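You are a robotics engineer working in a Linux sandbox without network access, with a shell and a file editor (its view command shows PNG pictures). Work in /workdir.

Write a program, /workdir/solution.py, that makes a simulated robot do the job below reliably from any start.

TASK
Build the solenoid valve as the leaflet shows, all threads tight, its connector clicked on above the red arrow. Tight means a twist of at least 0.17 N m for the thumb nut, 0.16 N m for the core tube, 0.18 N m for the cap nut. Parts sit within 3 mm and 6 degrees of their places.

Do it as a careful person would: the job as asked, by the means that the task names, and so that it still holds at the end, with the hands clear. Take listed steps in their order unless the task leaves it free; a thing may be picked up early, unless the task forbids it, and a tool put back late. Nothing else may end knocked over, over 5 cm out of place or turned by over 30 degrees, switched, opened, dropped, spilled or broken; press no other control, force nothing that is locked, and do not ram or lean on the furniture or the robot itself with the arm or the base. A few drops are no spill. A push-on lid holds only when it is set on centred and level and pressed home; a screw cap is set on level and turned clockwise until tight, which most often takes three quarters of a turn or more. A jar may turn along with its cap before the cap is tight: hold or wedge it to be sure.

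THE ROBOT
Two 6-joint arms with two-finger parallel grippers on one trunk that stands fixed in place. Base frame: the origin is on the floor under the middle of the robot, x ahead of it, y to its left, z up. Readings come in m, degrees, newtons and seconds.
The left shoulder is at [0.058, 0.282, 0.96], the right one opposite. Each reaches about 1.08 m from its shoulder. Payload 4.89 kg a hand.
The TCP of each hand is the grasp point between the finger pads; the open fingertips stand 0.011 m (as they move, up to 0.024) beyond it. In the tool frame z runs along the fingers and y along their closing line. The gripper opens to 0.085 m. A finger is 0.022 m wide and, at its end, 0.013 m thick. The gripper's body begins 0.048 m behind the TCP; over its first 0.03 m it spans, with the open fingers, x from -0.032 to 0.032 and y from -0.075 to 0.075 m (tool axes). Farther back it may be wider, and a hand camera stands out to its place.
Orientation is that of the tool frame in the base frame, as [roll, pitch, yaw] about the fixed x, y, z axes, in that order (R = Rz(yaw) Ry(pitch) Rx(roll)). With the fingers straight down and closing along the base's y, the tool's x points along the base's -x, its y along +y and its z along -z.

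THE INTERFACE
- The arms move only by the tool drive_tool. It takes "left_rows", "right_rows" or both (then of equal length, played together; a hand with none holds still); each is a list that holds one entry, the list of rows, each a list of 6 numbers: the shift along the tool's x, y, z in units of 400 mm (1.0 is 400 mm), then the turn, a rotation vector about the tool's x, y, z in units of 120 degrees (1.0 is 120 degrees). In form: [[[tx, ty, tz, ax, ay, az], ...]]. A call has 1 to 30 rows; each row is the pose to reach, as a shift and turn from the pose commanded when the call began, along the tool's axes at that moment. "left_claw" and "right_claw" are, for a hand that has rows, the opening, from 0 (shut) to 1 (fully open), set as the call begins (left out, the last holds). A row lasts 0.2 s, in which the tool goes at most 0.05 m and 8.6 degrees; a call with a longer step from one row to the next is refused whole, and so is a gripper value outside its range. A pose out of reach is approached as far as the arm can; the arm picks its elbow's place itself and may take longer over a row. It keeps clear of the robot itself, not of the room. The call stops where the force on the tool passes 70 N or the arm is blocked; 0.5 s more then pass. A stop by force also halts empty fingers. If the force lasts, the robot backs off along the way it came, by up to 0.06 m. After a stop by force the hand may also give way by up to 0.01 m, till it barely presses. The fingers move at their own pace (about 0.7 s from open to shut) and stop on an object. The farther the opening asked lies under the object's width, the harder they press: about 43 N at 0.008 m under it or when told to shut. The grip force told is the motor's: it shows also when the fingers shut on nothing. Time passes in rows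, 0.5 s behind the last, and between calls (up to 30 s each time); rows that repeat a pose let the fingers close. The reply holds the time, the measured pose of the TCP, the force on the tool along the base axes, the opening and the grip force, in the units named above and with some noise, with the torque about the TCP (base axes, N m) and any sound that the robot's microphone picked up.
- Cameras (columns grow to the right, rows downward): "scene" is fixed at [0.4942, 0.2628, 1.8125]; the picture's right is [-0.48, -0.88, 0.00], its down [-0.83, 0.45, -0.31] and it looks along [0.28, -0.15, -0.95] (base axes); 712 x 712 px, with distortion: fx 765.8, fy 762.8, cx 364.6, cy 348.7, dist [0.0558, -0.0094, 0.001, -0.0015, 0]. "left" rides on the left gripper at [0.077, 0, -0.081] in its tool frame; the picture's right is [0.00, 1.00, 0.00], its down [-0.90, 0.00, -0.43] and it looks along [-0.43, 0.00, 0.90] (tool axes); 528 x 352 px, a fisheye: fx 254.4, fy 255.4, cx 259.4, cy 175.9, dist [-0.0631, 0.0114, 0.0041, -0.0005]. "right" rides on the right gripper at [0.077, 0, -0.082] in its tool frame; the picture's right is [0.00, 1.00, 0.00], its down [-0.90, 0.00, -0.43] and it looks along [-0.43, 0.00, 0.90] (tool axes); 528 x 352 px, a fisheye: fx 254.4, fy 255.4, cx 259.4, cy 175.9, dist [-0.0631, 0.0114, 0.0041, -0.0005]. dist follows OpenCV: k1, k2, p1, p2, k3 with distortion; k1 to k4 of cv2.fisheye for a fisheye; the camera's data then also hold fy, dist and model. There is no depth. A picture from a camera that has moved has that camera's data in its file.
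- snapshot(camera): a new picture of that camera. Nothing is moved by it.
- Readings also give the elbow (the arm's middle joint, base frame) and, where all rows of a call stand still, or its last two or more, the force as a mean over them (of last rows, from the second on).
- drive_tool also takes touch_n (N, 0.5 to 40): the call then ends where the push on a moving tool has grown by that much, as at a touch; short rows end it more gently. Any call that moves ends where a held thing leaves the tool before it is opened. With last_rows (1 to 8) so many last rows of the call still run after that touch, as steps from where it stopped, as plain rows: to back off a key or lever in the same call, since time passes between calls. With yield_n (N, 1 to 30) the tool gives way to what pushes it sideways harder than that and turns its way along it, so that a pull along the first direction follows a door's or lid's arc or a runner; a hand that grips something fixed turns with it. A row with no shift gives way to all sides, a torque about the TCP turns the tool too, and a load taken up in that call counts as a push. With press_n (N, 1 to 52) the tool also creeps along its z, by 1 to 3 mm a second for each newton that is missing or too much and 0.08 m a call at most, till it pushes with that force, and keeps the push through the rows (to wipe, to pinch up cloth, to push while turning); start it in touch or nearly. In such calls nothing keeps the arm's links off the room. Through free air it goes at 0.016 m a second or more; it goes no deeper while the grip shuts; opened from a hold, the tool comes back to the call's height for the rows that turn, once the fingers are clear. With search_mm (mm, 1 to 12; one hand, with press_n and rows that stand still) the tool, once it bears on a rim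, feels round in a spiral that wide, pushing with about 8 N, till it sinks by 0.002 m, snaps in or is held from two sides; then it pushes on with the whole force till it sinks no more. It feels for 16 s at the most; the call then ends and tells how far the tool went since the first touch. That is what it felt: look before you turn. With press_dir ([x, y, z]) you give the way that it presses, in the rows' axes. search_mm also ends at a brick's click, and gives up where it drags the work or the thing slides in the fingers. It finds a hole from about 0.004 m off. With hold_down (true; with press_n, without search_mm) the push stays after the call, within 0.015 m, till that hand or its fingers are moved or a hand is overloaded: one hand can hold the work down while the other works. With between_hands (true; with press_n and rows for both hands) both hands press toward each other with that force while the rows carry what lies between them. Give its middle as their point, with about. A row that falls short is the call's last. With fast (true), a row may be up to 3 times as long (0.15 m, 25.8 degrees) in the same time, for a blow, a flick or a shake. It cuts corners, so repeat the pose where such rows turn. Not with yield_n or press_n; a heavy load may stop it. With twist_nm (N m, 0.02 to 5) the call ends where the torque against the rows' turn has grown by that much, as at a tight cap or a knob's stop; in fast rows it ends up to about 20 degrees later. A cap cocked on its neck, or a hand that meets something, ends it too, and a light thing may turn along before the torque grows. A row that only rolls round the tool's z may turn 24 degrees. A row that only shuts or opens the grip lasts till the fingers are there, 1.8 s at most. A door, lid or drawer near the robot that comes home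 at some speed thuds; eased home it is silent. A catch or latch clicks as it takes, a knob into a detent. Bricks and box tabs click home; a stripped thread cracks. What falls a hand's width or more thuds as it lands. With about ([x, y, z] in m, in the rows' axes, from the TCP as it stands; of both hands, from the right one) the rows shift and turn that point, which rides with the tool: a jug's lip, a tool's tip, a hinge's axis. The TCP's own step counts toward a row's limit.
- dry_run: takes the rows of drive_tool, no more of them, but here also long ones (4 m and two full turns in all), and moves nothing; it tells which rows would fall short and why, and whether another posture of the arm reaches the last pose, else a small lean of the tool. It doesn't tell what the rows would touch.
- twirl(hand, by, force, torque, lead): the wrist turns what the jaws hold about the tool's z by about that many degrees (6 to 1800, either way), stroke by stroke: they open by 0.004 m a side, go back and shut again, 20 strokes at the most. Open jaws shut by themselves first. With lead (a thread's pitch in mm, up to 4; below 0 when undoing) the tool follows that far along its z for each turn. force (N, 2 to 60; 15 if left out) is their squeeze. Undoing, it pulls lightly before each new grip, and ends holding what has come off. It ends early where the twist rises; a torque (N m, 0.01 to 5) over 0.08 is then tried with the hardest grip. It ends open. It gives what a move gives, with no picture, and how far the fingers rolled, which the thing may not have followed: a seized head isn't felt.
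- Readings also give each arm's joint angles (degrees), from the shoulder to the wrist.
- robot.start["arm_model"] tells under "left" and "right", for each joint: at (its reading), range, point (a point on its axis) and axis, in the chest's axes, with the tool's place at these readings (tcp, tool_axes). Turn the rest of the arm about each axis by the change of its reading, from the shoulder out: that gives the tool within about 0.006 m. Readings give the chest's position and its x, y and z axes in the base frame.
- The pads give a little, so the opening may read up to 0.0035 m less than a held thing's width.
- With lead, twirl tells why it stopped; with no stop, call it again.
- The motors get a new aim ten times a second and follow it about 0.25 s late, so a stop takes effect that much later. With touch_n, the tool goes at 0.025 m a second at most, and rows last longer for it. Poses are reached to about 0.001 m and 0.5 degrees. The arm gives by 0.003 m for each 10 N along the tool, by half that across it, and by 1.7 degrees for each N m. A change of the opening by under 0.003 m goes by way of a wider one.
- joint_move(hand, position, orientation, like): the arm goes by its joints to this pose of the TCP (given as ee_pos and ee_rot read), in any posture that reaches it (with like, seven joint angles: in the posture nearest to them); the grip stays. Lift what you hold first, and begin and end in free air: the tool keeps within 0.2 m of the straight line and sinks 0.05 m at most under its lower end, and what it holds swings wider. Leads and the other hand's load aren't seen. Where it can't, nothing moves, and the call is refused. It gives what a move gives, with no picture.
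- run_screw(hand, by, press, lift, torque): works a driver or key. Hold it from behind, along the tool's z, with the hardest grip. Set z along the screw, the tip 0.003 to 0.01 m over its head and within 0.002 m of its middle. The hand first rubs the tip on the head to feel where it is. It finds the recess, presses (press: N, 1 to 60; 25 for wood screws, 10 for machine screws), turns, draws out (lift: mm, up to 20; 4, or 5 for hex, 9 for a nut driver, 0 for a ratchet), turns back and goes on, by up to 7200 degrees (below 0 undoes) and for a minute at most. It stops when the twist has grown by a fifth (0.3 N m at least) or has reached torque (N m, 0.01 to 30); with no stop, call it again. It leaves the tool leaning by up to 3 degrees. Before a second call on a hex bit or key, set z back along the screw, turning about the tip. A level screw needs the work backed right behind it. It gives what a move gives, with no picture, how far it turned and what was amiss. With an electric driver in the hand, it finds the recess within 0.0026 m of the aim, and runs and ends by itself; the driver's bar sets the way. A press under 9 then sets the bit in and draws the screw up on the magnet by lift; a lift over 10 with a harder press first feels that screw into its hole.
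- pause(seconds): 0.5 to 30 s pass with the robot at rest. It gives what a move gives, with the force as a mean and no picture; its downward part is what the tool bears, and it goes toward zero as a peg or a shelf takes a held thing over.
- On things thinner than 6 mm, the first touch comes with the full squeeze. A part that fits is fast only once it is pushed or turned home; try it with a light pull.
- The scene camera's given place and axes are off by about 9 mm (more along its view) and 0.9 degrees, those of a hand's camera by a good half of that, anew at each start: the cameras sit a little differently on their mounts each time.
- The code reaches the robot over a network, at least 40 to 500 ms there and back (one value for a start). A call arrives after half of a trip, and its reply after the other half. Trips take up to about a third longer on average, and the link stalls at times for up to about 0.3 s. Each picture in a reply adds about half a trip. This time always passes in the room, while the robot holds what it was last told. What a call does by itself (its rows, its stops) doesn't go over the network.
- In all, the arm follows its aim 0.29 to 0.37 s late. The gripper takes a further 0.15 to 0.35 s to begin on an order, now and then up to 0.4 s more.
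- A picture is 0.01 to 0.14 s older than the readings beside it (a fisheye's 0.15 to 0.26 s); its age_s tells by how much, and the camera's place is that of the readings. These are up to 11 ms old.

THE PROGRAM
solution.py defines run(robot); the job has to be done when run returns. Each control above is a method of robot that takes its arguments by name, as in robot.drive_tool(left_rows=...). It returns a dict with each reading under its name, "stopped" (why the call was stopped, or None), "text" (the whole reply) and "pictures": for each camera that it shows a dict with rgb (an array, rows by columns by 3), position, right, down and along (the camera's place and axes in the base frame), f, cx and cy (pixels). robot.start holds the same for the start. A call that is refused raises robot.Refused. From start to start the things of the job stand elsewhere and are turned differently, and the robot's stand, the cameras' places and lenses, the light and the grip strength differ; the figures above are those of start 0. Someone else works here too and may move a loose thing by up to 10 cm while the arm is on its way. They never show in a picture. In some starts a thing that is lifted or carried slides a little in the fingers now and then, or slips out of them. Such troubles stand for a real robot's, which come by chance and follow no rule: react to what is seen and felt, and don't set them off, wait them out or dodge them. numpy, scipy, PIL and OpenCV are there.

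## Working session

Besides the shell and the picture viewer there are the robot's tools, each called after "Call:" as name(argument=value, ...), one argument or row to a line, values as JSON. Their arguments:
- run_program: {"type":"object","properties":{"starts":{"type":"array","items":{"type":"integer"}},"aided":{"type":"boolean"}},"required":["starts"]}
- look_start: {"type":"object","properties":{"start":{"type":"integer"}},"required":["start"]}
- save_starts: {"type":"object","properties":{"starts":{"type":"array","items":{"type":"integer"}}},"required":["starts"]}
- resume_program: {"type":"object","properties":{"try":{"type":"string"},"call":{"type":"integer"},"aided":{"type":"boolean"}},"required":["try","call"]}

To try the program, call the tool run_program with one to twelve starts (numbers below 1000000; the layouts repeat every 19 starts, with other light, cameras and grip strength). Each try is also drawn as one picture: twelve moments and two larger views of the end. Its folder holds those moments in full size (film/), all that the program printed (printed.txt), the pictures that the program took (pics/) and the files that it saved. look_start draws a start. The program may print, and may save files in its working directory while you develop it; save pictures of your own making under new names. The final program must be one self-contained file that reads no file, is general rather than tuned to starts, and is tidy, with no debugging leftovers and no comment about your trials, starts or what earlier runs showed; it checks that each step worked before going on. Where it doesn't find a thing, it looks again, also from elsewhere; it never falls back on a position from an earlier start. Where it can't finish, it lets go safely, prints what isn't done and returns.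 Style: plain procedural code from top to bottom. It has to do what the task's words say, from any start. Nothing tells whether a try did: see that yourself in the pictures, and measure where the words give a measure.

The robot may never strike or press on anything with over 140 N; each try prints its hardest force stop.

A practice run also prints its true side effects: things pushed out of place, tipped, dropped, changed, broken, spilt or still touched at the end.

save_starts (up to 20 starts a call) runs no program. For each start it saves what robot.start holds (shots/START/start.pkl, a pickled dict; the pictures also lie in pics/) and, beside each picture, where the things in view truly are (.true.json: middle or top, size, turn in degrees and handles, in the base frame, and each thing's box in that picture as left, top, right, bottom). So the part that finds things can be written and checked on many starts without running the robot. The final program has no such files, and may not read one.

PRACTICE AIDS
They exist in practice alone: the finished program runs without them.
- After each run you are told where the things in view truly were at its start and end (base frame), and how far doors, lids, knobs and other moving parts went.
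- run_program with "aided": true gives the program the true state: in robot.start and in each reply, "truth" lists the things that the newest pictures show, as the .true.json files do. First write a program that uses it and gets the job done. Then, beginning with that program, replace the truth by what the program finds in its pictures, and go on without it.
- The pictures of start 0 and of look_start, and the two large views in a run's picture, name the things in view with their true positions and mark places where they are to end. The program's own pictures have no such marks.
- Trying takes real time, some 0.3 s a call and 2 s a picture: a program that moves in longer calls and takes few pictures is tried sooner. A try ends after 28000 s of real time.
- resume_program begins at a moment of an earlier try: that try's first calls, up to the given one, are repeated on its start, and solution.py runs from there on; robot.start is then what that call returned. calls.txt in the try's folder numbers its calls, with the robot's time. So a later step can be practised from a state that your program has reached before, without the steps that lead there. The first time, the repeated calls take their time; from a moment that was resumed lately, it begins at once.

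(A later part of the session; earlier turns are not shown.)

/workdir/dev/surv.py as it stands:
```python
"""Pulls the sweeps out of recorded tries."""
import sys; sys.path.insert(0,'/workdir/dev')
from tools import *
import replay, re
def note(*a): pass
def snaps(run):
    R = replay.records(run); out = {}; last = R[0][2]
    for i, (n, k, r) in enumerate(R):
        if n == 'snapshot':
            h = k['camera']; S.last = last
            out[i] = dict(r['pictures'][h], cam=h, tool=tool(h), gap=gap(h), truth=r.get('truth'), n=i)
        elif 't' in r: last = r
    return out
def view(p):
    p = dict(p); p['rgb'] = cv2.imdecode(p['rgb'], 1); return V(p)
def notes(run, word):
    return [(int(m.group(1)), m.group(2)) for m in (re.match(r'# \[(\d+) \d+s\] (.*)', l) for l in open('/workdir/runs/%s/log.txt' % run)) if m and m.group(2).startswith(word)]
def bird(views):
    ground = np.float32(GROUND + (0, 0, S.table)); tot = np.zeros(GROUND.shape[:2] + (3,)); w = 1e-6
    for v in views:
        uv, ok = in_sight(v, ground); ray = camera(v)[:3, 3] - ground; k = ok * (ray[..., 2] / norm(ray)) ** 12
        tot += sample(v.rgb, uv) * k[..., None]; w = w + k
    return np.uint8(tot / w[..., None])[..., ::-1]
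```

View /workdir/tmp/a.png

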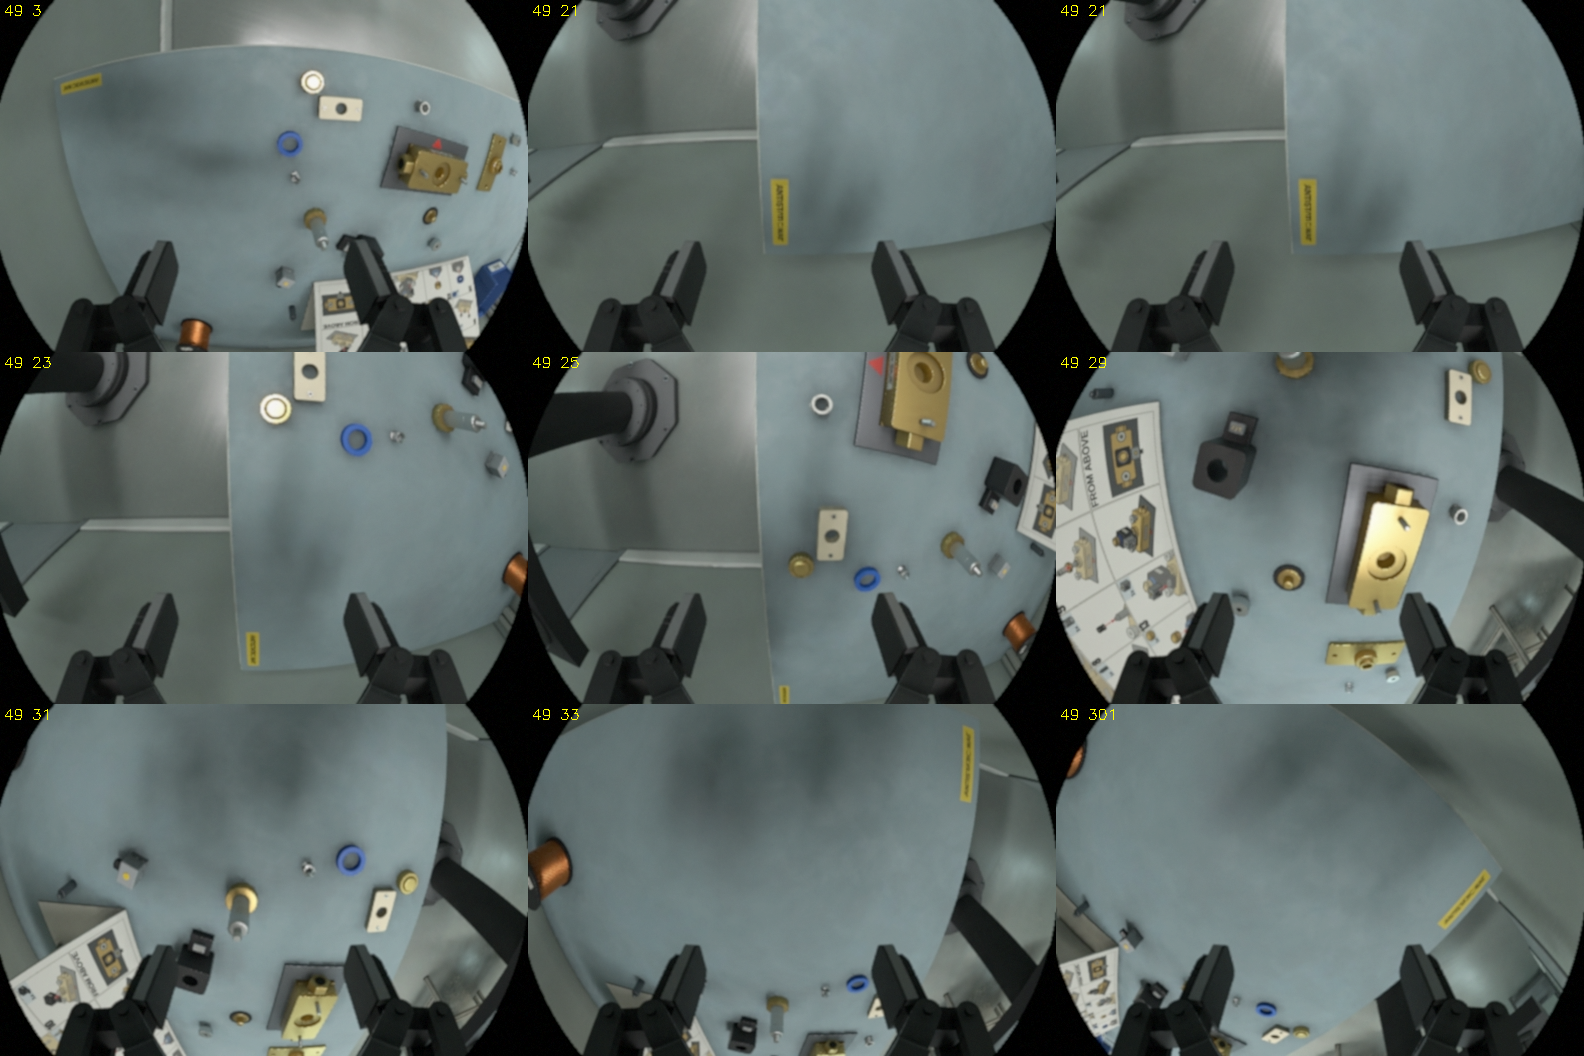

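```bash
cd /workdir; export OMP_NUM_THREADS=1; cat dev/mkset.py dev/sets.py dev/rec_test.py dev/mkex.py; ls tmp/set | tr '\n' ' '; du -sh tmp runs
```

```text
"""Caches each sweep of these tries with mounts and truth, in tmp/set/."""
import sys; sys.path.insert(0,'/workdir/dev')
from surv import *
os.makedirs('/workdir/tmp/set', exist_ok=True)
for run in sys.argv[1:]:
    P=snaps(run); S.wall=float(notes(run,'wall')[-1][1].split()[1])-55; S.table=740
    T=json.load(open('/workdir/shots/%d/pics/000_scene.true.json'%(int(run.split('start')[1])%19)))['things']
    for n,t in notes(run,'calibrated'):
        h=t.split()[1]; S.mount[h]=np.eye(4)
        seat_camera([view(P[k]) for k in sorted(k for k in P if k<=n)[-8:]],truth_pose(T[0]))
    ks=sorted(P); high=[k for k in ks]
    i=0
    while i+14<=len(ks):
        seq=[P[k] for k in ks[i:i+14]]
        if [p['cam'] for p in seq]==['left']*7+['right']*7 and all(p['tool'][2,3]>870 for p in seq) and np.ptp([p['tool'][1,3] for p in seq[:7]])>350 and np.ptp([p['tool'][1,3] for p in seq[7:]])>250:
            truth=[]
            for p in seq[::-1]:
                for t in p['truth']:
                    if nm(t) in SHAPES and not any(u['name']==t['name'] and (t['name']!='thumb nut' or math.dist(u['centre'],t['centre'])<0.02) for u in truth): truth.append(t)
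            pickle.dump(dict(run=run,pics=seq,mount=dict(S.mount),wall=S.wall,truth=truth),open('/workdir/tmp/set/%s_%04d.pkl'%(run,ks[i]),'wb')); i+=14
        else: i+=1
import sys; sys.path.insert(0,'/workdir/dev')
from surv import *
def open_set(f):
    D=pickle.load(open(f,'rb')); S.mount=D['mount']; S.wall=D['wall']; S.table=740; S.tried=[]
    views=[view(p) for p in D['pics']]
    body=[t for t in D['truth'] if t['name']=='valve body'][0]; S.valve=new_thing('valve body',truth_pose(body))
    loose=[t for t in D['truth'] if t['foot_top_z'][0]<0.745 and t is not body]
    names=[nm(t) for t in loose]; done=0
    while done<13 and names.count(STEPS[done].name)<[s.name for s in STEPS[done:]].count(STEPS[done].name): done+=1
    S.done=done
    for step in STEPS[:done]:
        S.valve.extra += tuple((x + step.x, y + step.y, hx, hy, corner, z0 + step.seat, z1 + step.seat, sign) for x, y, hx, hy, corner, z0, z1, sign in SHAPES[step.name] if sign > 0 or z1 > 25)
    return views,loose
"""Recognition on cached sweeps."""
import sys; sys.path.insert(0,'/workdir/dev')
from sets import *
import tools
seen=[]
def note(*a): seen.append(a)
tools.note=note
def patch_at(views,place):
    found = []
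    for view in views:
        uv, sighted = in_sight(view, place + (0, 0, 4))
        column, row = np.int32(uv + 0.5)
        if sighted and view.patches[row, column]:
            mask = np.uint8(view.patches == view.patches[row, column])
            found.append((math.sqrt(mask.sum()) * norm(camera(view)[:3, 3] - place) / view.focal[0], colour_of(view, mask)))
    return min(found, key=lambda f: f[0], default=(0, np.zeros(3)))
for f in sys.argv[1:]:
    views,loose=open_set(f); t0=time.process_time(); seen.clear(); true_valve=S.valve.pose
    things=[]; wanted=[s.name for s in STEPS[S.done:]]
    recognise(views,things,['valve body'],0.25); t1=time.process_time()
    if not things: print(f[-18:-4],'NO VALVE'); continue
    recognise(views,things,wanted,0.35); t2=time.process_time()
    recognise(views,things,wanted,0.16); t3=time.process_time()
    out=['valve %.2f'%(seen[0][2])]
    for th,a in zip(things[1:],seen[1:]):
        d,tl=min([(apart(th.pose[:3,3],truth_pose(t)[:3,3]),t['tilt']) for t in loose if nm(t)==th.name] or [(999,0)])
        if d>4 or a[2]<0.22 or tl>5: out.append('%s %.2f off %.0f t%d'%(th.name,a[2],d,tl))
    L=lumps(*ground_cover(views,things))
    for name in wanted:
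        ts=[t for t in loose if nm(t)==name and all(apart(th.pose[:3,3],truth_pose(t)[:3,3])>5 or th.name!=name for th in things)]
        if not ts: out.append('MISSING %s (no truth)'%name); continue
        t=ts[0]; p=np.array(t['centre'])*1000
        place,radius=min(L,key=lambda l:apart(l[0],p)); size,col=patch_at(nearest(views,place,4),place)
        out.append('MISSING %s t%d lump off %.0f r %.0f size %.0f col %.2f; lumps %d small %d could %d'%(name,t['tilt'],apart(place,p),radius,size,colour_fit(name,col),len(L),sum(patch_at(nearest(views,q,4),q)[0]<60 for q,r in L),sum(bool(could_be(nearest(views,q,4),q,{name})) for q,r in L)))
    print(f[-16:-4],'done',S.done,'cpu %.0f'%(t3-t0),'; '.join(out),flush=True)
"""Caches the close looks of these tries in tmp/ex/."""
import sys; sys.path.insert(0,'/workdir/dev')
from surv import *
os.makedirs('/workdir/tmp/ex', exist_ok=True)
for run in sys.argv[1:]:
    P=snaps(run); wall=float(notes(run,'wall')[-1][1].split()[1])-55; S.wall=wall; S.table=740; level={}
    cal=notes(run,'calibrated')
    for n,t in cal:
        h=t.split()[1]; m=re.findall(r'\[([^\]]*)\]',t); p=[float(x) for x in m[0].split()]; yaw=float(t.split(']')[1].split()[0])
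        S.mount[h]=np.eye(4); level[h]=seat_camera([view(P[k]) for k in sorted(k for k in P if k<=n)[-8:]],frame(p,(0,0,yaw)))[2,3]
    last=0
    for n,t in notes(run,'examined'):
        name=re.match(r'examined ([a-z ]+) ',t).group(1); ks=sorted(k for k in P if k<=n)
        if n not in P: continue
        truth=[]
        for k in ks[::-1][:40]:
            for t in P[k]['truth']:
                if nm(t) in SHAPES and not any(u['name']==t['name'] and (t['name']!='thumb nut' or math.dist(u['centre'],t['centre'])<0.02) for u in truth): truth.append(t)
        pickle.dump(dict(run=run,name=name,pics=[P[k] for k in ks[-2:]],mount=dict(S.mount),level=level,wall=wall,truth=truth),open('/workdir/tmp/ex/%s_%04d.pkl'%(run,n),'wb'))
015_start0_0006.pkl 015_start0_0247.pkl 015_start0_0305.pkl 015_start0_0398.pkl 015_start0_0480.pkl 015_start0_0525.pkl 015_start0_0570.pkl 015_start0_0616.pkl 015_start13_0006.pkl 015_start13_0036.pkl 015_start13_0101.pkl 015_start13_0203.pkl 015_start13_0234.pkl 015_start16_0006.pkl 015_start16_0070.pkl 015_start16_0105.pkl 015_start16_0154.pkl 015_start16_0184.pkl 015_start16_0215.pkl 015_start16_0245.pkl 015_start16_0275.pkl 015_start16_0306.pkl 015_start16_0336.pkl 015_start2_0006.pkl 015_start2_0124.pkl 015_start2_0155.pkl 015_start2_0185.pkl 015_start2_0216.pkl 018_start30_0006.pkl 018_start30_0140.pkl 018_start30_0183.pkl 018_start30_0419.pkl 018_start30_0465.pkl 018_start30_0511.pkl 018_start36_0006.pkl 018_start36_0239.pkl 018_start36_0308.pkl 018_start36_0392.pkl 018_start36_0588.pkl 018_start36_0623.pkl 018_start38_0006.pkl 018_start38_0111.pkl 018_start38_0166.pkl 018_start38_0201.pkl 018_start38_0236.pkl 018_start42_0006.pkl 018_start42_0115.pkl 018_start42_0151.pkl 018_start42_0186.pkl 018_start42_0276.pkl 018_start42_0307.pkl 018_start42_0337.pkl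 018_start42_0439.pkl 018_start44_0006.pkl 018_start44_0116.pkl 018_start45_0006.pkl 018_start45_0105.pkl 316M	tmp
1.6G	runs
```

```bash
cd /workdir; ls; wc src/*.py; cat src/a_head.py
```

```text
dev
pics
runs
shots
solution.py
src
start0
tmp
  207  1303  9445 src/a_head.py
  175  1113  8787 src/b_vision.py
  237  1384 10447 src/c_motion.py
  393  2851 21046 src/d_survey.py
  189  1343 10001 src/e_hold.py
  367  2364 18871 src/f_build.py
 1568 10358 78597 total
"""Builds the solenoid valve of the leaflet. Lengths are in mm, angles in degrees."""
import math
from collections import namedtuple
from functools import lru_cache
from itertools import islice
from types import SimpleNamespace

import cv2
import numpy as np
from scipy.spatial.transform import Rotation

HANDS = ('left', 'right')
S = SimpleNamespace()   # the robot, its newest readings and all that has been found out


# ---------------------------------------------------------------- frames and shapes

def frame(shift=(0, 0, 0), turn=(0, 0, 0)):
    T = np.eye(4)
    T[:3, :3] = cv2.Rodrigues(np.radians(np.asarray(turn, float)))[0]
    T[:3, 3] = shift
    return T


def inv(T):
    return np.linalg.inv(T)


def apply(T, points):
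    return points @ T[:3, :3].T + T[:3, 3]


def wrap(angle, period=360):
    return (angle + period / 2) % period - period / 2


def norm(v):
    return np.linalg.norm(v, axis=-1)


def yaw_of(T):
    return math.degrees(math.atan2(T[1, 0], T[0, 0]))


def tilt_of(T):
    return math.degrees(math.acos(np.clip(T[2, 2], -1, 1)))


def apart(a, b):
    return math.dist(a[:2], b[:2])


def heading(yaw):
    return np.array([math.cos(math.radians(yaw)), math.sin(math.radians(yaw)), 0])


def box(half_x, half_y, corner, z0, z1, x=0, y=0):
    """A shape is a tuple of such upright prisms; the last number tells solid from hollow."""
    return x, y, half_x, half_y, corner, z0, z1, 1


def rod(radius, z0, z1, x=0):
    return box(radius, radius, radius, z0, z1, x)


def bore(radius, z0, z1, x=0):
    return x, 0, radius, radius, radius, z0 - 0.01, z1 + 0.01, -1


def inside(shape, P, skin=0.15):
    found = np.zeros(P.shape[:-1], bool)
    for x, y, hx, hy, corner, z0, z1, sign in shape:
        off = np.hypot(np.maximum(abs(P[..., 0] - x) - hx + corner, 0),
                       np.maximum(abs(P[..., 1] - y) - hy + corner, 0)) - corner
        hit = (off < -sign * skin) & (P[..., 2] > z0 + sign * skin) & (P[..., 2] < z1 - sign * skin)
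        found = found | hit if sign > 0 else found & ~hit
    return found


@lru_cache(None)
def outline(prism, step):
    """Evenly spaced points round a prism's cross-section, and the tangents there."""
    x, y, hx, hy, corner = prism[:5]
    angle = (np.arange(257) + 0.5) * np.pi / 128
    normal = np.c_[np.cos(angle), np.sin(angle)]
    path = (x, y) + np.sign(normal) * (hx - corner, hy - corner) + corner * normal
    run = np.r_[0, np.cumsum(norm(np.diff(path, axis=0)))]
    at = np.linspace(0, run[-1], 4 * max(3, round(run[-1] / step / 4)), endpoint=False)
    points, ahead = (np.c_[np.interp(s, run, path[:, 0]), np.interp(s, run, path[:, 1])] for s in (at, at + 0.05))
    return points, (ahead - points) / norm(ahead - points)[:, None]


@lru_cache(400)
def seen_edges(shape, eye, step):
    """Points and tangents of the rims and side contours that an eye can see (shape's frame)."""
    eye, points, tangents = np.array(eye), [], []
    for prism in shape:
        rim, along = outline(prism, step)
        for z in prism[5:7]:
            points.append(np.c_[rim, np.full(len(rim), z)])
            tangents.append(np.c_[along, np.zeros(len(rim))])
        if prism[7] > 0:
            fine = outline(prism, 0.5)[0]
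            ray, middle = fine - eye[:2], prism[:2] - eye[:2]
            side = np.arctan2(middle[0] * ray[:, 1] - middle[1] * ray[:, 0], ray @ middle)
            heights = np.arange(prism[5] + step / 2, prism[6], step)
            for i in (side.argmin(), side.argmax()):
                points.append(np.c_[np.tile(fine[i], (len(heights), 1)), heights])
                tangents.append(np.tile((0, 0, 1.0), (len(heights), 1)))
    points, tangents = np.vstack(points), np.vstack(tangents)
    ray = (eye - points) / norm(eye - points)[:, None]
    keep = inside(shape, points, -0.2) & (norm(np.cross(ray, tangents)) > 0.3)
    keep[keep] = ~hidden(shape, points[keep], eye)
    return points[keep], tangents[keep]


def hidden(shape, points, eye):
    ray = (eye - points) / norm(eye - points)[:, None]
    return inside(shape, points[:, None] + np.r_[0, np.geomspace(0.6, 90, 28)][:, None] * ray[:, None]).any(1)


@lru_cache(None)
def cloud(shape, step):
    """Points all over the outside of a shape."""
    points = []
    for prism in (p for p in shape if p[7] > 0):
        rim = outline(prism, step)[0]
        for z in np.linspace(prism[5], prism[6], math.ceil((prism[6] - prism[5]) / step) + 1):
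            points.append(np.c_[rim, np.full(len(rim), z)])
        for share in np.arange(0, 1, step / max(prism[2:4])):
            ring = prism[:2] + share * (outline(prism, step / max(share, 0.01))[0] - prism[:2])
            points += [np.c_[ring, np.full(len(ring), z)] for z in prism[5:7]]
    return np.vstack(points)


def tip_reach(gap):
    """How far the fingertips stand beyond the TCP."""
    return math.sqrt(57.15 ** 2 - (gap / 2 - 5.85) ** 2) - 32.85


def hand_shape(gap):
    """Fingers, knuckles, inner and outer links, palm, body, wrist and camera in the tool frame."""
    half, tip = round(gap) / 2, tip_reach(round(gap))
    jaws = [prism for side in (-1, 1) for prism in (box(11.5, 7, 1, tip - 42, tip, 0, side * (half + 6.5)),
                                                    box(14, 13, 1, tip - 62, tip - 40, 0, side * (half + 16)),
                                                    box(20, 9, 1, -70, tip - 40, 0, side * (half + 7)),
                                                    box(14, 11, 1, -70, -33, 0, side * 64))]
    return (*jaws, box(22, 40, 5, -60, -48), box(33, 64 + half / 4, 20, -100, -48), rod(46, -300, -62),
            box(35, 24, 5, -125, -60, 67))


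# ---------------------------------------------------------------- the parts

STUD = 48.4     # the studs' distance from the valve's axis
PLUG = 36.4     # the plug's distance from the coil's axis, on the side of the red arrow (-y)

SHAPES = {
    'valve body': (box(85, 48, 0.5, 0, 7.5), box(60.2, 28.1, 4, 7.5, 39.8), bore(20.2, 34.2, 39.8),
                   bore(10, 16.5, 34.2), rod(3, 39.8, 59.3, STUD), rod(3, 39.8, 59.3, -STUD)),
    'strainer': (rod(9, 0, 16.8), bore(6.5, 0, 16.8)),
    'diaphragm': (rod(18.9, 0.3, 3), rod(13, 3, 5), rod(5.8, 5, 16.6)),
    'large spring': (rod(8.4, 0, 16.5), bore(7, 0, 16.5)),
    'bonnet': (box(60.1, 28, 4, 0, 7.5), rod(17.6, 7.5, 21.2), rod(10.5, 21.2, 29.5), bore(8, 22, 29.5),
               bore(3.75, 0, 7.5, STUD), bore(3.75, 0, 7.5, -STUD)),
    'thumb nut': (rod(12.1, 10.1, 22), rod(6.4, 0, 10.1), bore(3.4, 0, 22)),
    'plunger': (rod(6.8, 0, 31.8), rod(3.4, 31.8, 38.5)),
    'small spring': (rod(5.9, 0, 14.5), bore(4.7, 0, 14.5)),
    'core tube': (rod(9.4, 12.1, 60.7), rod(16.5, 0, 12.1), rod(3.3, 60.7, 73.7)),
    'coil': (box(22, 22, 6, 0, 41.9), box(13.7, 13.4, 1, 0, 11.4, 0, -35.4),
             box(7, 4.7, 1, 11.4, 18.8, 0, -PLUG), bore(10.2, 0, 41.9)),
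    'coil ring': (rod(16, 0, 8.4), bore(10.5, 0, 8.4)),
    'cap nut': (rod(13.6, 0, 11.4), rod(9, 11.4, 14.8), bore(3.4, 0, 10)),
    'connector': (box(12.7, 10.85, 1.5, 0, 29.7), box(5.3, 5.5, 1, 14.5, 21.5, 0, -16.3), rod(3.7, 29.7, 29.9)),
}
# How much redder, bluer and brighter than the mat each part looks (logarithms).
COLOURS = {'valve body': (0.18, -0.27, -0.2), 'strainer': (0.08, -0.03, -0.17), 'diaphragm': (0.21, -0.31, -0.46),
           'large spring': (0.05, -0.02, -0.25), 'bonnet': (0.23, -0.42, -0.04), 'thumb nut': (0.08, -0.03, 0),
           'plunger': (0.02, 0.02, -0.67), 'small spring': (0.06, -0.02, -0.22), 'core tube': (0.12, -0.17, -0.12),
           'coil': (0.09, -0.02, -0.79), 'coil ring': (-0.16, 0.38, -0.44), 'cap nut': (0.21, -0.39, -0.02),
           'connector': (0.09, -0.06, -0.23)}
EITHER_WAY_UP = ('strainer', 'large spring', 'small spring', 'coil ring')

# How an upright part is held: which of its prisms, and how far up it the fingertips end.
GRIPS = {'valve body': (1, 13), 'strainer': (0, 10.5), 'diaphragm': (2, 8), 'large spring': (0, 3.5),
         'bonnet': (1, 9.5), 'thumb nut': (0, 10), 'plunger': (0, 11), 'small spring': (0, 2), 'core tube': (0, 25),
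         'coil': (0, 15), 'coil ring': (0, 1.8), 'cap nut': (0, 2), 'connector': (0, 12)}

# The leaflet's steps. Heights are those of the part's foot over the bench: where it enters, where it stops while
# it is held, and where it ends. A thread needs a twist (N m); tips is the fingertips' height while it is run down,
# and rim their height on the part's widest rim.
Step = namedtuple('Step', 'name mouth stop seat x y twist tips rim', defaults=(0,) * 5)
STEPS = (Step('strainer', 34.2, 29.3, 16.3),
         Step('diaphragm', 39.8, 34, 34),
         Step('large spring', 50.8, 40, 39.2),
         Step('bonnet', 59.5, 39.9, 39.9),
         Step('thumb nut', 59.5, 54.2, 47.6, x=STUD, twist=0.17, tips=63.5, rim=59),
         Step('thumb nut', 59.5, 54.2, 47.6, x=-STUD, twist=0.17, tips=63.5, rim=59),
         Step('plunger', 69.5, 61.9, 61.9),
         Step('small spring', 100.5, 95, 93.7),
         Step('core tube', 108.3, 66.1, 62, twist=0.16, tips=90, rim=67.5),
         Step('coil', 122.7, 74.6, 74.6),
         Step('coil ring', 122.7, 116.8, 116.8),
         Step('cap nut', 135.7, 132.4, 125.8, twist=0.18, tips=129, rim=128),
         Step('connector', 93.5, 92, 86.6, y=-PLUG))
PITCH = 1.0     # of all threads
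TIGHT = 0.26    # N m, well over what each thread needs
DRAG = 3.2      # how far the coil turns along while the cap nut is tightened
```

```bash
cd /workdir; cat src/b_vision.py
```

```text
# ---------------------------------------------------------------- pictures

def make_view(hand, picture, tool_pose, gap):
    """A picture with its camera, a map of its edges' directions (as doubled angles), and where it shows bare mat."""
    given = np.eye(4)
    u, _, v = np.linalg.svd(np.array([picture['right'], picture['down'], picture['along']]).T)
    given[:3, :3], given[:3, 3] = u @ v, np.asarray(picture['position']) * 1000
    rgb = picture['rgb'].astype(np.float32)
    level = np.sqrt(cv2.GaussianBlur(rgb, (0, 0), 0.6) + 10)
    gx, gy = cv2.Scharr(level, -1, 1, 0) / 16, cv2.Scharr(level, -1, 0, 1) / 16
    energy = (gx * gx + gy * gy).sum(2)
    field = np.dstack([(gx * gx - gy * gy).sum(2), (2 * gx * gy).sum(2)]) / (energy + 0.35)[..., None]
    view = SimpleNamespace(hand=hand, given=given, rgb=rgb, field=field, tool=tool_pose, gap=gap,
                           focal=np.array([picture['f'], picture['fy']]), dist=np.asarray(picture['dist']),
                           centre=np.array([picture['cx'], picture['cy']]))
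    view.fingers = grown(silhouette(view, hand_shape(gap)[:-3], tool_pose), 3)
    view.mat = bare_mat(view, energy)
    view.blurred = lru_cache(2)(lambda blur: cv2.GaussianBlur(field, (0, 0), blur))
    return view


def grown(image, radius):
    return cv2.dilate(image, cv2.getStructuringElement(cv2.MORPH_ELLIPSE, (2 * radius + 1,) * 2))


def tint(rgb):
    """How red and how blue a colour is, whatever its brightness."""
    level = np.log(rgb + 12)
    return level[..., ::2] - level[..., 1:2]


def bare_mat(view, energy):
    """The wide, smooth stretches of the picture that have the mat's colour."""
    rough = cv2.GaussianBlur(energy, (0, 0), 0.8)
    colour = cv2.GaussianBlur(view.rgb, (0, 0), 1.2)
    tints = tint(colour)
    bench = np.stack(np.meshgrid(np.arange(620, 1100, 8), np.arange(S.wall + 70, 560, 8), [S.table]), -1).reshape(-1, 3)
    uv, sighted = in_sight(view, bench[norm(bench - camera(view)[:3, 3]).argsort()])
    likely = tuple(np.int32(uv[sighted][:900]).T[::-1])
    plain = (rough < 0.18 + 3 * np.median(rough[likely])) & (colour[..., 1] > 25) & (colour.min(2) < 240)
    plain &= norm(tints - np.median(tints[likely][plain[likely]], 0)) < 0.13
    _, patches, stats, _ = cv2.connectedComponentsWithStats(1 - grown(np.uint8(~plain), 1), connectivity=4)
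    return grown(np.uint8((stats[patches, 4] > 2500) & (patches > 0)), 2)


def silhouette(view, shape, pose):
    mask = np.zeros(view.rgb.shape[:2], np.uint8)
    to_camera = inv(camera(view)) @ pose
    for prism in (p for p in shape if p[7] > 0):
        rim = outline(prism, 3)[0]
        ends = np.vstack([np.c_[rim, np.full(len(rim), z)] for z in prism[5:7]])
        corners = np.int32(pixels(view, apply(to_camera, ends)) * 16)
        cv2.fillConvexPoly(mask, cv2.convexHull(corners), 1, shift=4)
    return mask


def camera(view):
    return view.given @ S.mount[view.hand]


def pixels(view, Q):
    """Fisheye projection of points given in the camera's frame."""
    k = view.dist
    r = np.hypot(Q[..., 0], Q[..., 1]) + 1e-9
    angle = np.arctan2(r, Q[..., 2])
    a2 = angle * angle
    scale = angle * (1 + a2 * (k[0] + a2 * (k[1] + a2 * (k[2] + a2 * k[3])))) / r
    return Q[..., :2] * scale[..., None] * view.focal + view.centre


def sample(image, uv, how=cv2.INTER_LINEAR):
    return cv2.remap(image, uv.astype(np.float32), None, how)


def in_sight(view, points):
    """The pixels of base-frame points, and which of them lie in the picture and not behind the fingers."""
    Q = apply(inv(camera(view)), points)
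    uv = pixels(view, Q)
    framed = ((uv > 4) & (uv < np.array(view.rgb.shape[1::-1]) - 5)).all(-1) & (Q[..., 2] > 0.52 * norm(Q))
    column, row = np.moveaxis(np.int32(uv + 0.5) * framed[..., None], -1, 0)
    local = apply(inv(view.tool), points)
    between = (abs(local[..., 1]) < view.gap / 2 - 1) & (norm(local) < 60)
    return uv, framed & (between | (view.fingers[row, column] == 0))


def model_edges(view, shape, pose, step, cover=()):
    """The edges of a posed shape in a view: points, pixels, pixel normals, and the pixels' change with the points."""
    eye = camera(view)
    points, tangents = seen_edges(shape, tuple(np.rint(apply(inv(pose), eye[:3, 3]) / 6) * 6 + 0.1), step)
    points, tangents = apply(pose, points), tangents @ pose[:3, :3].T
    uv, keep = in_sight(view, points)
    for other, other_pose in cover:
        keep &= ~hidden(other, apply(inv(other_pose), points), apply(inv(other_pose), eye[:3, 3]))
    points, tangents, uv = points[keep], tangents[keep], uv[keep]
    slope = (pixels(view, apply(inv(eye), points[:, None] + 0.01 * np.eye(3))) - uv[:, None]) / 0.01
    along = np.einsum('ni,nij->nj', tangents, slope)
    return points, uv, np.c_[-along[:, 1], along[:, 0]] / norm(along)[:, None], slope


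def edge_support(view, uv, normals, field=None):
    """For each point: near 1 where the picture has an edge with that normal, near 0 on plain or rough ground."""
    found = sample(view.field if field is None else field, uv)
    return found[..., 0] * (normals[:, 0] ** 2 - normals[:, 1] ** 2) + found[..., 1] * 2 * normals.prod(1)


def edge_offsets(view, uv, normals, window):
    """How far along its normal the edge near each point lies, in pixels, and how sure that is."""
    s = np.arange(-2.5 * window - 1, 2.5 * window + 1.01, 0.25)
    profile = sample(view.rgb, uv[:, None] + s[:, None] * normals[:, None], cv2.INTER_CUBIC)
    rise = norm(profile[:, 4:] - profile[:, :-4]) / np.sqrt(profile.mean(2).clip(0)[:, 2:-2] + 10)
    weight = rise ** 3 * np.exp(-0.5 * (s[2:-2] / window) ** 2) + 1e-9
    weight /= weight.sum(1)[:, None]
    peak = (weight * rise).sum(1)
    return weight @ s[2:-2], peak ** 2 / (peak ** 2 + 1.5 ** 2)


def edge_scores(views, shape, pose, cover=()):
    """How well the views bear out each of evenly spaced points on a posed shape's edges."""
    found = [edge_support(view, uv[None], normals)[0] for view in views
             for _, uv, normals, _ in [model_edges(view, shape, pose, 1.5, cover)] if len(uv)]
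    return np.concatenate(found) if found else np.zeros(1)


def support(views, shape, pose, cover=()):
    return float(edge_scores(views, shape, pose, cover).mean())


def slide(views, shape, pose, reach, step=1.0, cover=()):
    """The best level shift of a pose, searched on a grid; gives the pose and its support."""
    ticks = np.arange(-reach, reach + 0.1, step)
    shifts = np.stack(np.meshgrid(ticks, ticks), -1).reshape(-1, 2)
    total, count = np.zeros(len(shifts)), 1e-6
    for view in views:
        _, uv, normals, slope = model_edges(view, shape, pose, max(2.0, shape[0][2] / 10), cover)
        if len(uv):
            field = view.blurred(math.ceil(2 * step * np.abs(slope[:, :2]).max()) / 4)
            total += edge_support(view, uv + np.tensordot(shifts, slope[:, :2], (1, 1)), normals, field).sum(1)
            count += len(uv)
    best = total.argmax()
    return frame((*shifts[best], 0)) @ pose, total[best] / count


def fit(views, shape, pose, give, windows=(2, 1.5, 1, 1, 0.7, 0.7), cover=(), mount_give=(0,) * 6):
    """Draws a pose onto the pictured edges. give: how far it may go along and about x, y, z (base axes).
    With mount_give the camera's seat on the hand is fitted too."""
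    stiffness = 0.5 / (np.r_[give, mount_give] + 1e-6) ** 2
    gone = np.zeros(12)
    for window in windows:
        rows, offsets, weights = [], [], []
        for view in views:
            points, uv, normals, slope = model_edges(view, shape, pose, 1.0 + shape[0][2] / 60, cover)
            if len(uv):
                pull = np.einsum('nij,nj->ni', slope, normals)
                eye = camera(view)
                on_camera = pull @ eye[:3, :3]
                rows.append(np.c_[pull, np.radians(np.cross(points - pose[:3, 3], pull)),
                                  -on_camera, -np.radians(np.cross(apply(inv(eye), points), on_camera))])
                offset, sure = edge_offsets(view, uv, normals, window)
                offsets.append(offset)
                weights.append(sure)
        if not rows:
            break
        J, offset, sure = np.vstack(rows), np.concatenate(offsets), np.concatenate(weights)
        change = np.zeros(12)
        for _ in range(3):
            weight = sure / (1 + ((offset - J @ change) / (0.6 * window)) ** 2)
            change = np.linalg.solve(J.T @ (J * weight[:, None]) + np.diag(stiffness),
                                     J.T @ (weight * offset) - stiffness * gone)
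        gone += change
        pose = frame(pose[:3, 3] + change[:3], change[3:6]) @ frame(-pose[:3, 3]) @ pose
        if any(mount_give):
            S.mount[views[0].hand] = S.mount[views[0].hand] @ frame(change[6:9], change[9:])
    return pose
```

```bash
cd /workdir; cat src/c_motion.py
```

```text
# ---------------------------------------------------------------- moving a hand

class Trouble(Exception):
    """A step did not go as meant."""


def tool(hand):
    pose = frame(np.array(S.last[hand + '_ee_pos']) * 1000)
    pose[:3, :3] = Rotation.from_euler('xyz', S.last[hand + '_ee_rot'], degrees=True).as_matrix()
    return pose


def gap(hand):
    return S.last[hand + '_finger_gap'] * 1000


def force(hand):
    return np.array(S.last.get(hand + '_mean force') or S.last[hand + '_contact_force'])


def tool_at(stance):
    """A stance is x, y, z, yaw and lean. With yaw 0 the camera is on the robot's side and lean tips the fingers ahead."""
    return frame(stance[:3], (0, 0, stance[3])) @ frame(turn=(0, 180 - stance[4], 0))


def stance_of(hand):
    pose, joints = tool(hand), S.last[hand + '_joint angles']
    wound = (joints[6] - joints[0]) * (1 if hand == 'left' else -1)
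    yaw = wound + wrap(math.degrees(math.atan2(-pose[0, 1], pose[1, 1])) - wound)
    return np.r_[pose[:3, 3], yaw, math.degrees(math.atan2(-pose[2, 0], -pose[2, 2]))]


def drive(hand, steps, opening=None, **stops):
    """Plays poses given relative to the tool; tells why the call stopped early, if it did."""
    rows = [[*(T[:3, 3] / 400), *(Rotation.from_matrix(T[:3, :3]).as_rotvec(degrees=True) / 120)] for T in steps]
    order = {hand + '_rows': [np.round(rows, 7).tolist()]}
    if opening is not None:
        order[hand + '_claw'] = float(np.clip(opening / 85, 0, 1))
    S.last = S.robot.drive_tool(**order, **stops)
    return S.last['stopped']


def follow(hand, stances, opening=None, **stops):
    """Plays stances, one a row."""
    for first in range(0, len(stances), 28):
        back = inv(tool(hand))
        stopped = drive(hand, [back @ tool_at(stance) for stance in stances[first:first + 28]], opening, **stops)
        if stopped:
            raise Trouble(f'the {hand} hand was stopped: {stopped}')
    if 5 < norm(tool(hand)[:3, 3] - stances[-1][:3]) < 20:
        shift(hand, stances[-1][:3] - tool(hand)[:3, 3], 4, touch_n=8)
    if norm(tool(hand)[:3, 3] - stances[-1][:3]) > 8:
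        raise Trouble(f'the {hand} hand fell short of its aim')


def shift(hand, way, pace=40, **stops):
    """Shifts the tool along the base axes without turning it."""
    way = tool(hand)[:3, :3].T @ way
    count = int(np.clip(math.ceil(norm(way) / pace), 1, 29))
    return drive(hand, [frame(way * min(k + 1, count) / count) for k in range(count + 1)], **stops)


def set_fingers(hand, opening):
    drive(hand, [np.eye(4)] * 3, opening)


def centre(hand, point, goal, within):
    """Nudges the tool till a point of it stands over the goal. Single moves scatter, so the readings decide."""
    for attempt in range(10):
        pose = tool(hand)
        miss = np.r_[goal[:2] - apply(pose, point)[:2], 0]
        if norm(miss) < within * (1 + attempt / 10):
            return
        way, hop = pose[:3, :3].T @ miss * (1 if norm(miss) > 1.2 else 0.6), pose[2, :3] * 2.5
        drive(hand, [frame(way + hop), frame(way), frame(way)])


def look(hand):
    picture = S.robot.snapshot(camera=hand)['pictures'][hand]
    return make_view(hand, picture, tool(hand), gap(hand))


# ---------------------------------------------------------------- reach and room

CELL = 2
GROUND = np.stack(np.meshgrid(np.arange(300, 1400, CELL), np.arange(-900, 900, CELL), [0], indexing='ij'), -1)[:, :, 0]
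MARGINS = (2, 4, 8, 12, 20)
SIDE = {'left': 1, 'right': -1}
HUB = np.array([200, 0])    # toward here a hand gains reach and gets clear of the wall


def cells(points):
    index = np.rint((points[..., :2] - GROUND[0, 0, :2]) / CELL).astype(int)
    return index[..., 0].clip(0, GROUND.shape[0] - 1), index[..., 1].clip(0, GROUND.shape[1] - 1)


def heights(without=()):
    """A map of how high things stand on the bench. The clutter's outline is drawn wide; S.trim takes some of that off."""
    tops = -grown(-S.clutter, S.trim // CELL)
    for thing in S.things:
        if not any(thing is other for other in without):
            points = apply(thing.pose, cloud(shape_of(thing), 1.5))
            np.maximum.at(tops, cells(points), points[:, 2] - S.table)
    return tops


def terrain(without=()):
    """That map, widened by each of the margins."""
    tops = heights(without)
    return {margin: grown(tops, margin // CELL) for margin in MARGINS}


def bearing(hand, place):
    return math.degrees(math.atan2(*(place[:2] - S.shoulder[hand][:2])[::-1]))


def wrist_joints(hand, stance, spare=0):
    """Places along the forearm and wrist at a stance, or None if the arm can't take it with so many mm to spare."""
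    axis = tool_at(stance)[:3, 2]
    wrist = stance[:3] - 242 * axis
    ray = wrist - S.shoulder[hand]
    pan = bearing(hand, wrist) + SIDE[hand] * math.degrees(math.asin(min(1, 133 / norm(ray[:2]))))
    across = heading(pan + 90)
    out = np.cross(axis, across)
    knuckle = wrist - 100 * out / norm(out)
    arm = knuckle + SIDE[hand] * 133 * across - S.shoulder[hand]
    forearm = S.shoulder[hand] + np.outer((1, 0.87, 0.74), arm)
    if not 260 < norm(arm) < 814 - spare or abs(stance[3] - pan) > 164 - min(spare, 12) or \
            min(forearm[0, 1] - 78 - spare, wrist[1] - 105, stance[1] - 110) < S.wall:
        return None
    return np.vstack([forearm, wrist, knuckle, knuckle - 25 * out, (knuckle + forearm[0]) / 2])


def bulk(hand, stance, opening, load=None):
    """Points on the arm, the hand and what it holds, with their heights over the bench. None if out of reach."""
    joints = wrist_joints(hand, stance)
    if joints is None:
        return None
    pose = tool_at(stance)
    points = [apply(pose, cloud(hand_shape(opening), 7)), *(joints[:, None] + cloud((rod(42, -46, 0),), 14))]
    if load:
        points.append(apply(pose @ load.in_tool, cloud(shape_of(load), 5)))
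    return np.vstack(points) - (0, 0, S.table)


def room(hand, stance, opening, maps, load=None):
    """The widest margin that the hand keeps from all things at a stance; 0 if it doesn't fit or reach."""
    points = bulk(hand, stance, opening, load)
    if points is None:
        return 0
    at = cells(points)
    return max([margin for margin in MARGINS if (maps[margin][at] - points[:, 2]).max() < 0.5 or
                not maps[margin][at].any()], default=0)


def slack(name):
    """How high a held part is kept over all things, for it may slide down in the fingers."""
    return 6 + min(20, max(prism[6] for prism in SHAPES[name]) - GRIPS[name][1])


def floors(hand, way, opening, maps, load):
    """How low the tool may pass at each stance of a way, with a wide, a middling and a narrow margin round things."""
    found = np.full((3, len(way)), np.inf)
    for i, stance in enumerate(way):
        height = min(stance[2], S.table + 130)
        points = bulk(hand, np.r_[stance[:2], height, stance[3:]], opening, load)
        if points is not None:
            at = cells(points)
            found[:, i] = [height + (maps[margin][at] - points[:, 2]).max() for margin in (12, 8, 4)]
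    return found


def route(hand, goal, opening, maps, load=None):
    """Stances that lead over all things to just above the goal, no higher than needed. None if there is no way.
    A load is carried round things where that keeps it lower. Where need be, the hand draws back to turn."""
    start, best = stance_of(hand), (np.inf, None)
    lift, run = slack(load.name) if load else 18, goal - start
    across = np.r_[-run[1], run[0], 0, 0, 0] / 100
    for pull in (0, 130, 260):
        for bend in (0, 12, -12, 24, -24, 40, -40) if load and not pull and apart(start, goal) > 80 else (0,):
            corners = np.array([start, start + run / 4 + bend * across, goal - run / 4 + bend * across, goal])
            if pull:
                corners[1:3] = [np.r_[s[:2] + pull * (HUB - s[:2]) / apart(HUB, s), s[2:]] for s in (start, goal)]
            way = resampled(corners * (1, 1, 0, 1, 1), 12, 6)
            way[:, 2] = np.linspace(start[2], goal[2], len(way))
            for tightness, floor in enumerate(floors(hand, way, opening, maps, load) + lift):
                floor = np.maximum(floor, np.r_[start[2], np.zeros(len(way) - 2), goal[2]] if load else way[:, 2])
                floor = np.minimum(np.maximum.accumulate(floor), np.maximum.accumulate(floor[::-1])[::-1])
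                floor = (floor - 14 * abs(np.arange(len(way)) - np.arange(len(way))[:, None])).max(1)
                path = np.c_[way[:, :2], floor, way[:, 3:]]
                cost = floor.max() + floor[-1] + floor.mean() + 90 * tightness + pull + abs(bend) / 4
                if cost < best[0] and all(wrist_joints(hand, stance) is not None for stance in path):
                    best = cost, path
        if best[0] < 3 * max(start[2], goal[2]) + 340:
            break
    return best[1]


def resampled(corners, pace, turn):
    run = np.diff(corners, axis=0)
    rows = np.r_[0, np.cumsum(np.maximum(norm(run[:, :3]) / pace, norm(run[:, 3:]) / turn) + 1e-9)]
    at = np.linspace(0, rows[-1], math.ceil(rows[-1]) + 1)
    return np.array([np.interp(at, rows, column) for column in corners.T]).T


def travel(hand, goal, opening=85, without=()):
    """Takes a hand over all things to a stance, or to as little above it as is clear of them."""
    other = HANDS[hand == 'left']
    if apart(tool(other)[:3, 3], parking(other)) > 30 and apart(goal, parking(hand)) > 30:
        travel(other, parking(other))
    load = S.held[hand]
    opening = gap(hand) if load else opening
    path = route(hand, goal, max(opening, gap(hand)), terrain([load, *without]), load)
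    if path is None:
        raise Trouble(f'no free way for the {hand} hand')
    pace = 16 if load else 36
    rows = np.vstack([resampled(np.array([stance_of(hand), path[0]]), pace, 7), resampled(path, pace, 7.6), path[-1]])
    if load:
        follow(hand, rows[1:])
        check_grip(hand)
    else:
        if abs(opening - gap(hand)) > 3 and path[0, 2] > stance_of(hand)[2] + 3:
            shift(hand, (0, 0, path[0, 2] - stance_of(hand)[2]))
            rows = np.vstack([resampled(path, pace, 7.6), path[-1]])
        follow(hand, np.vstack([rows[1:], rows[-1]]), opening)


def parking(hand):
    return np.array([430, 380 * SIDE[hand], S.table + 240, 0, 0])


def check_grip(hand):
    if gap(hand) < S.held[hand].width - 3:
        name, S.held[hand] = S.held[hand].name, None
        raise Trouble(f'the {name} is not in the fingers')
```

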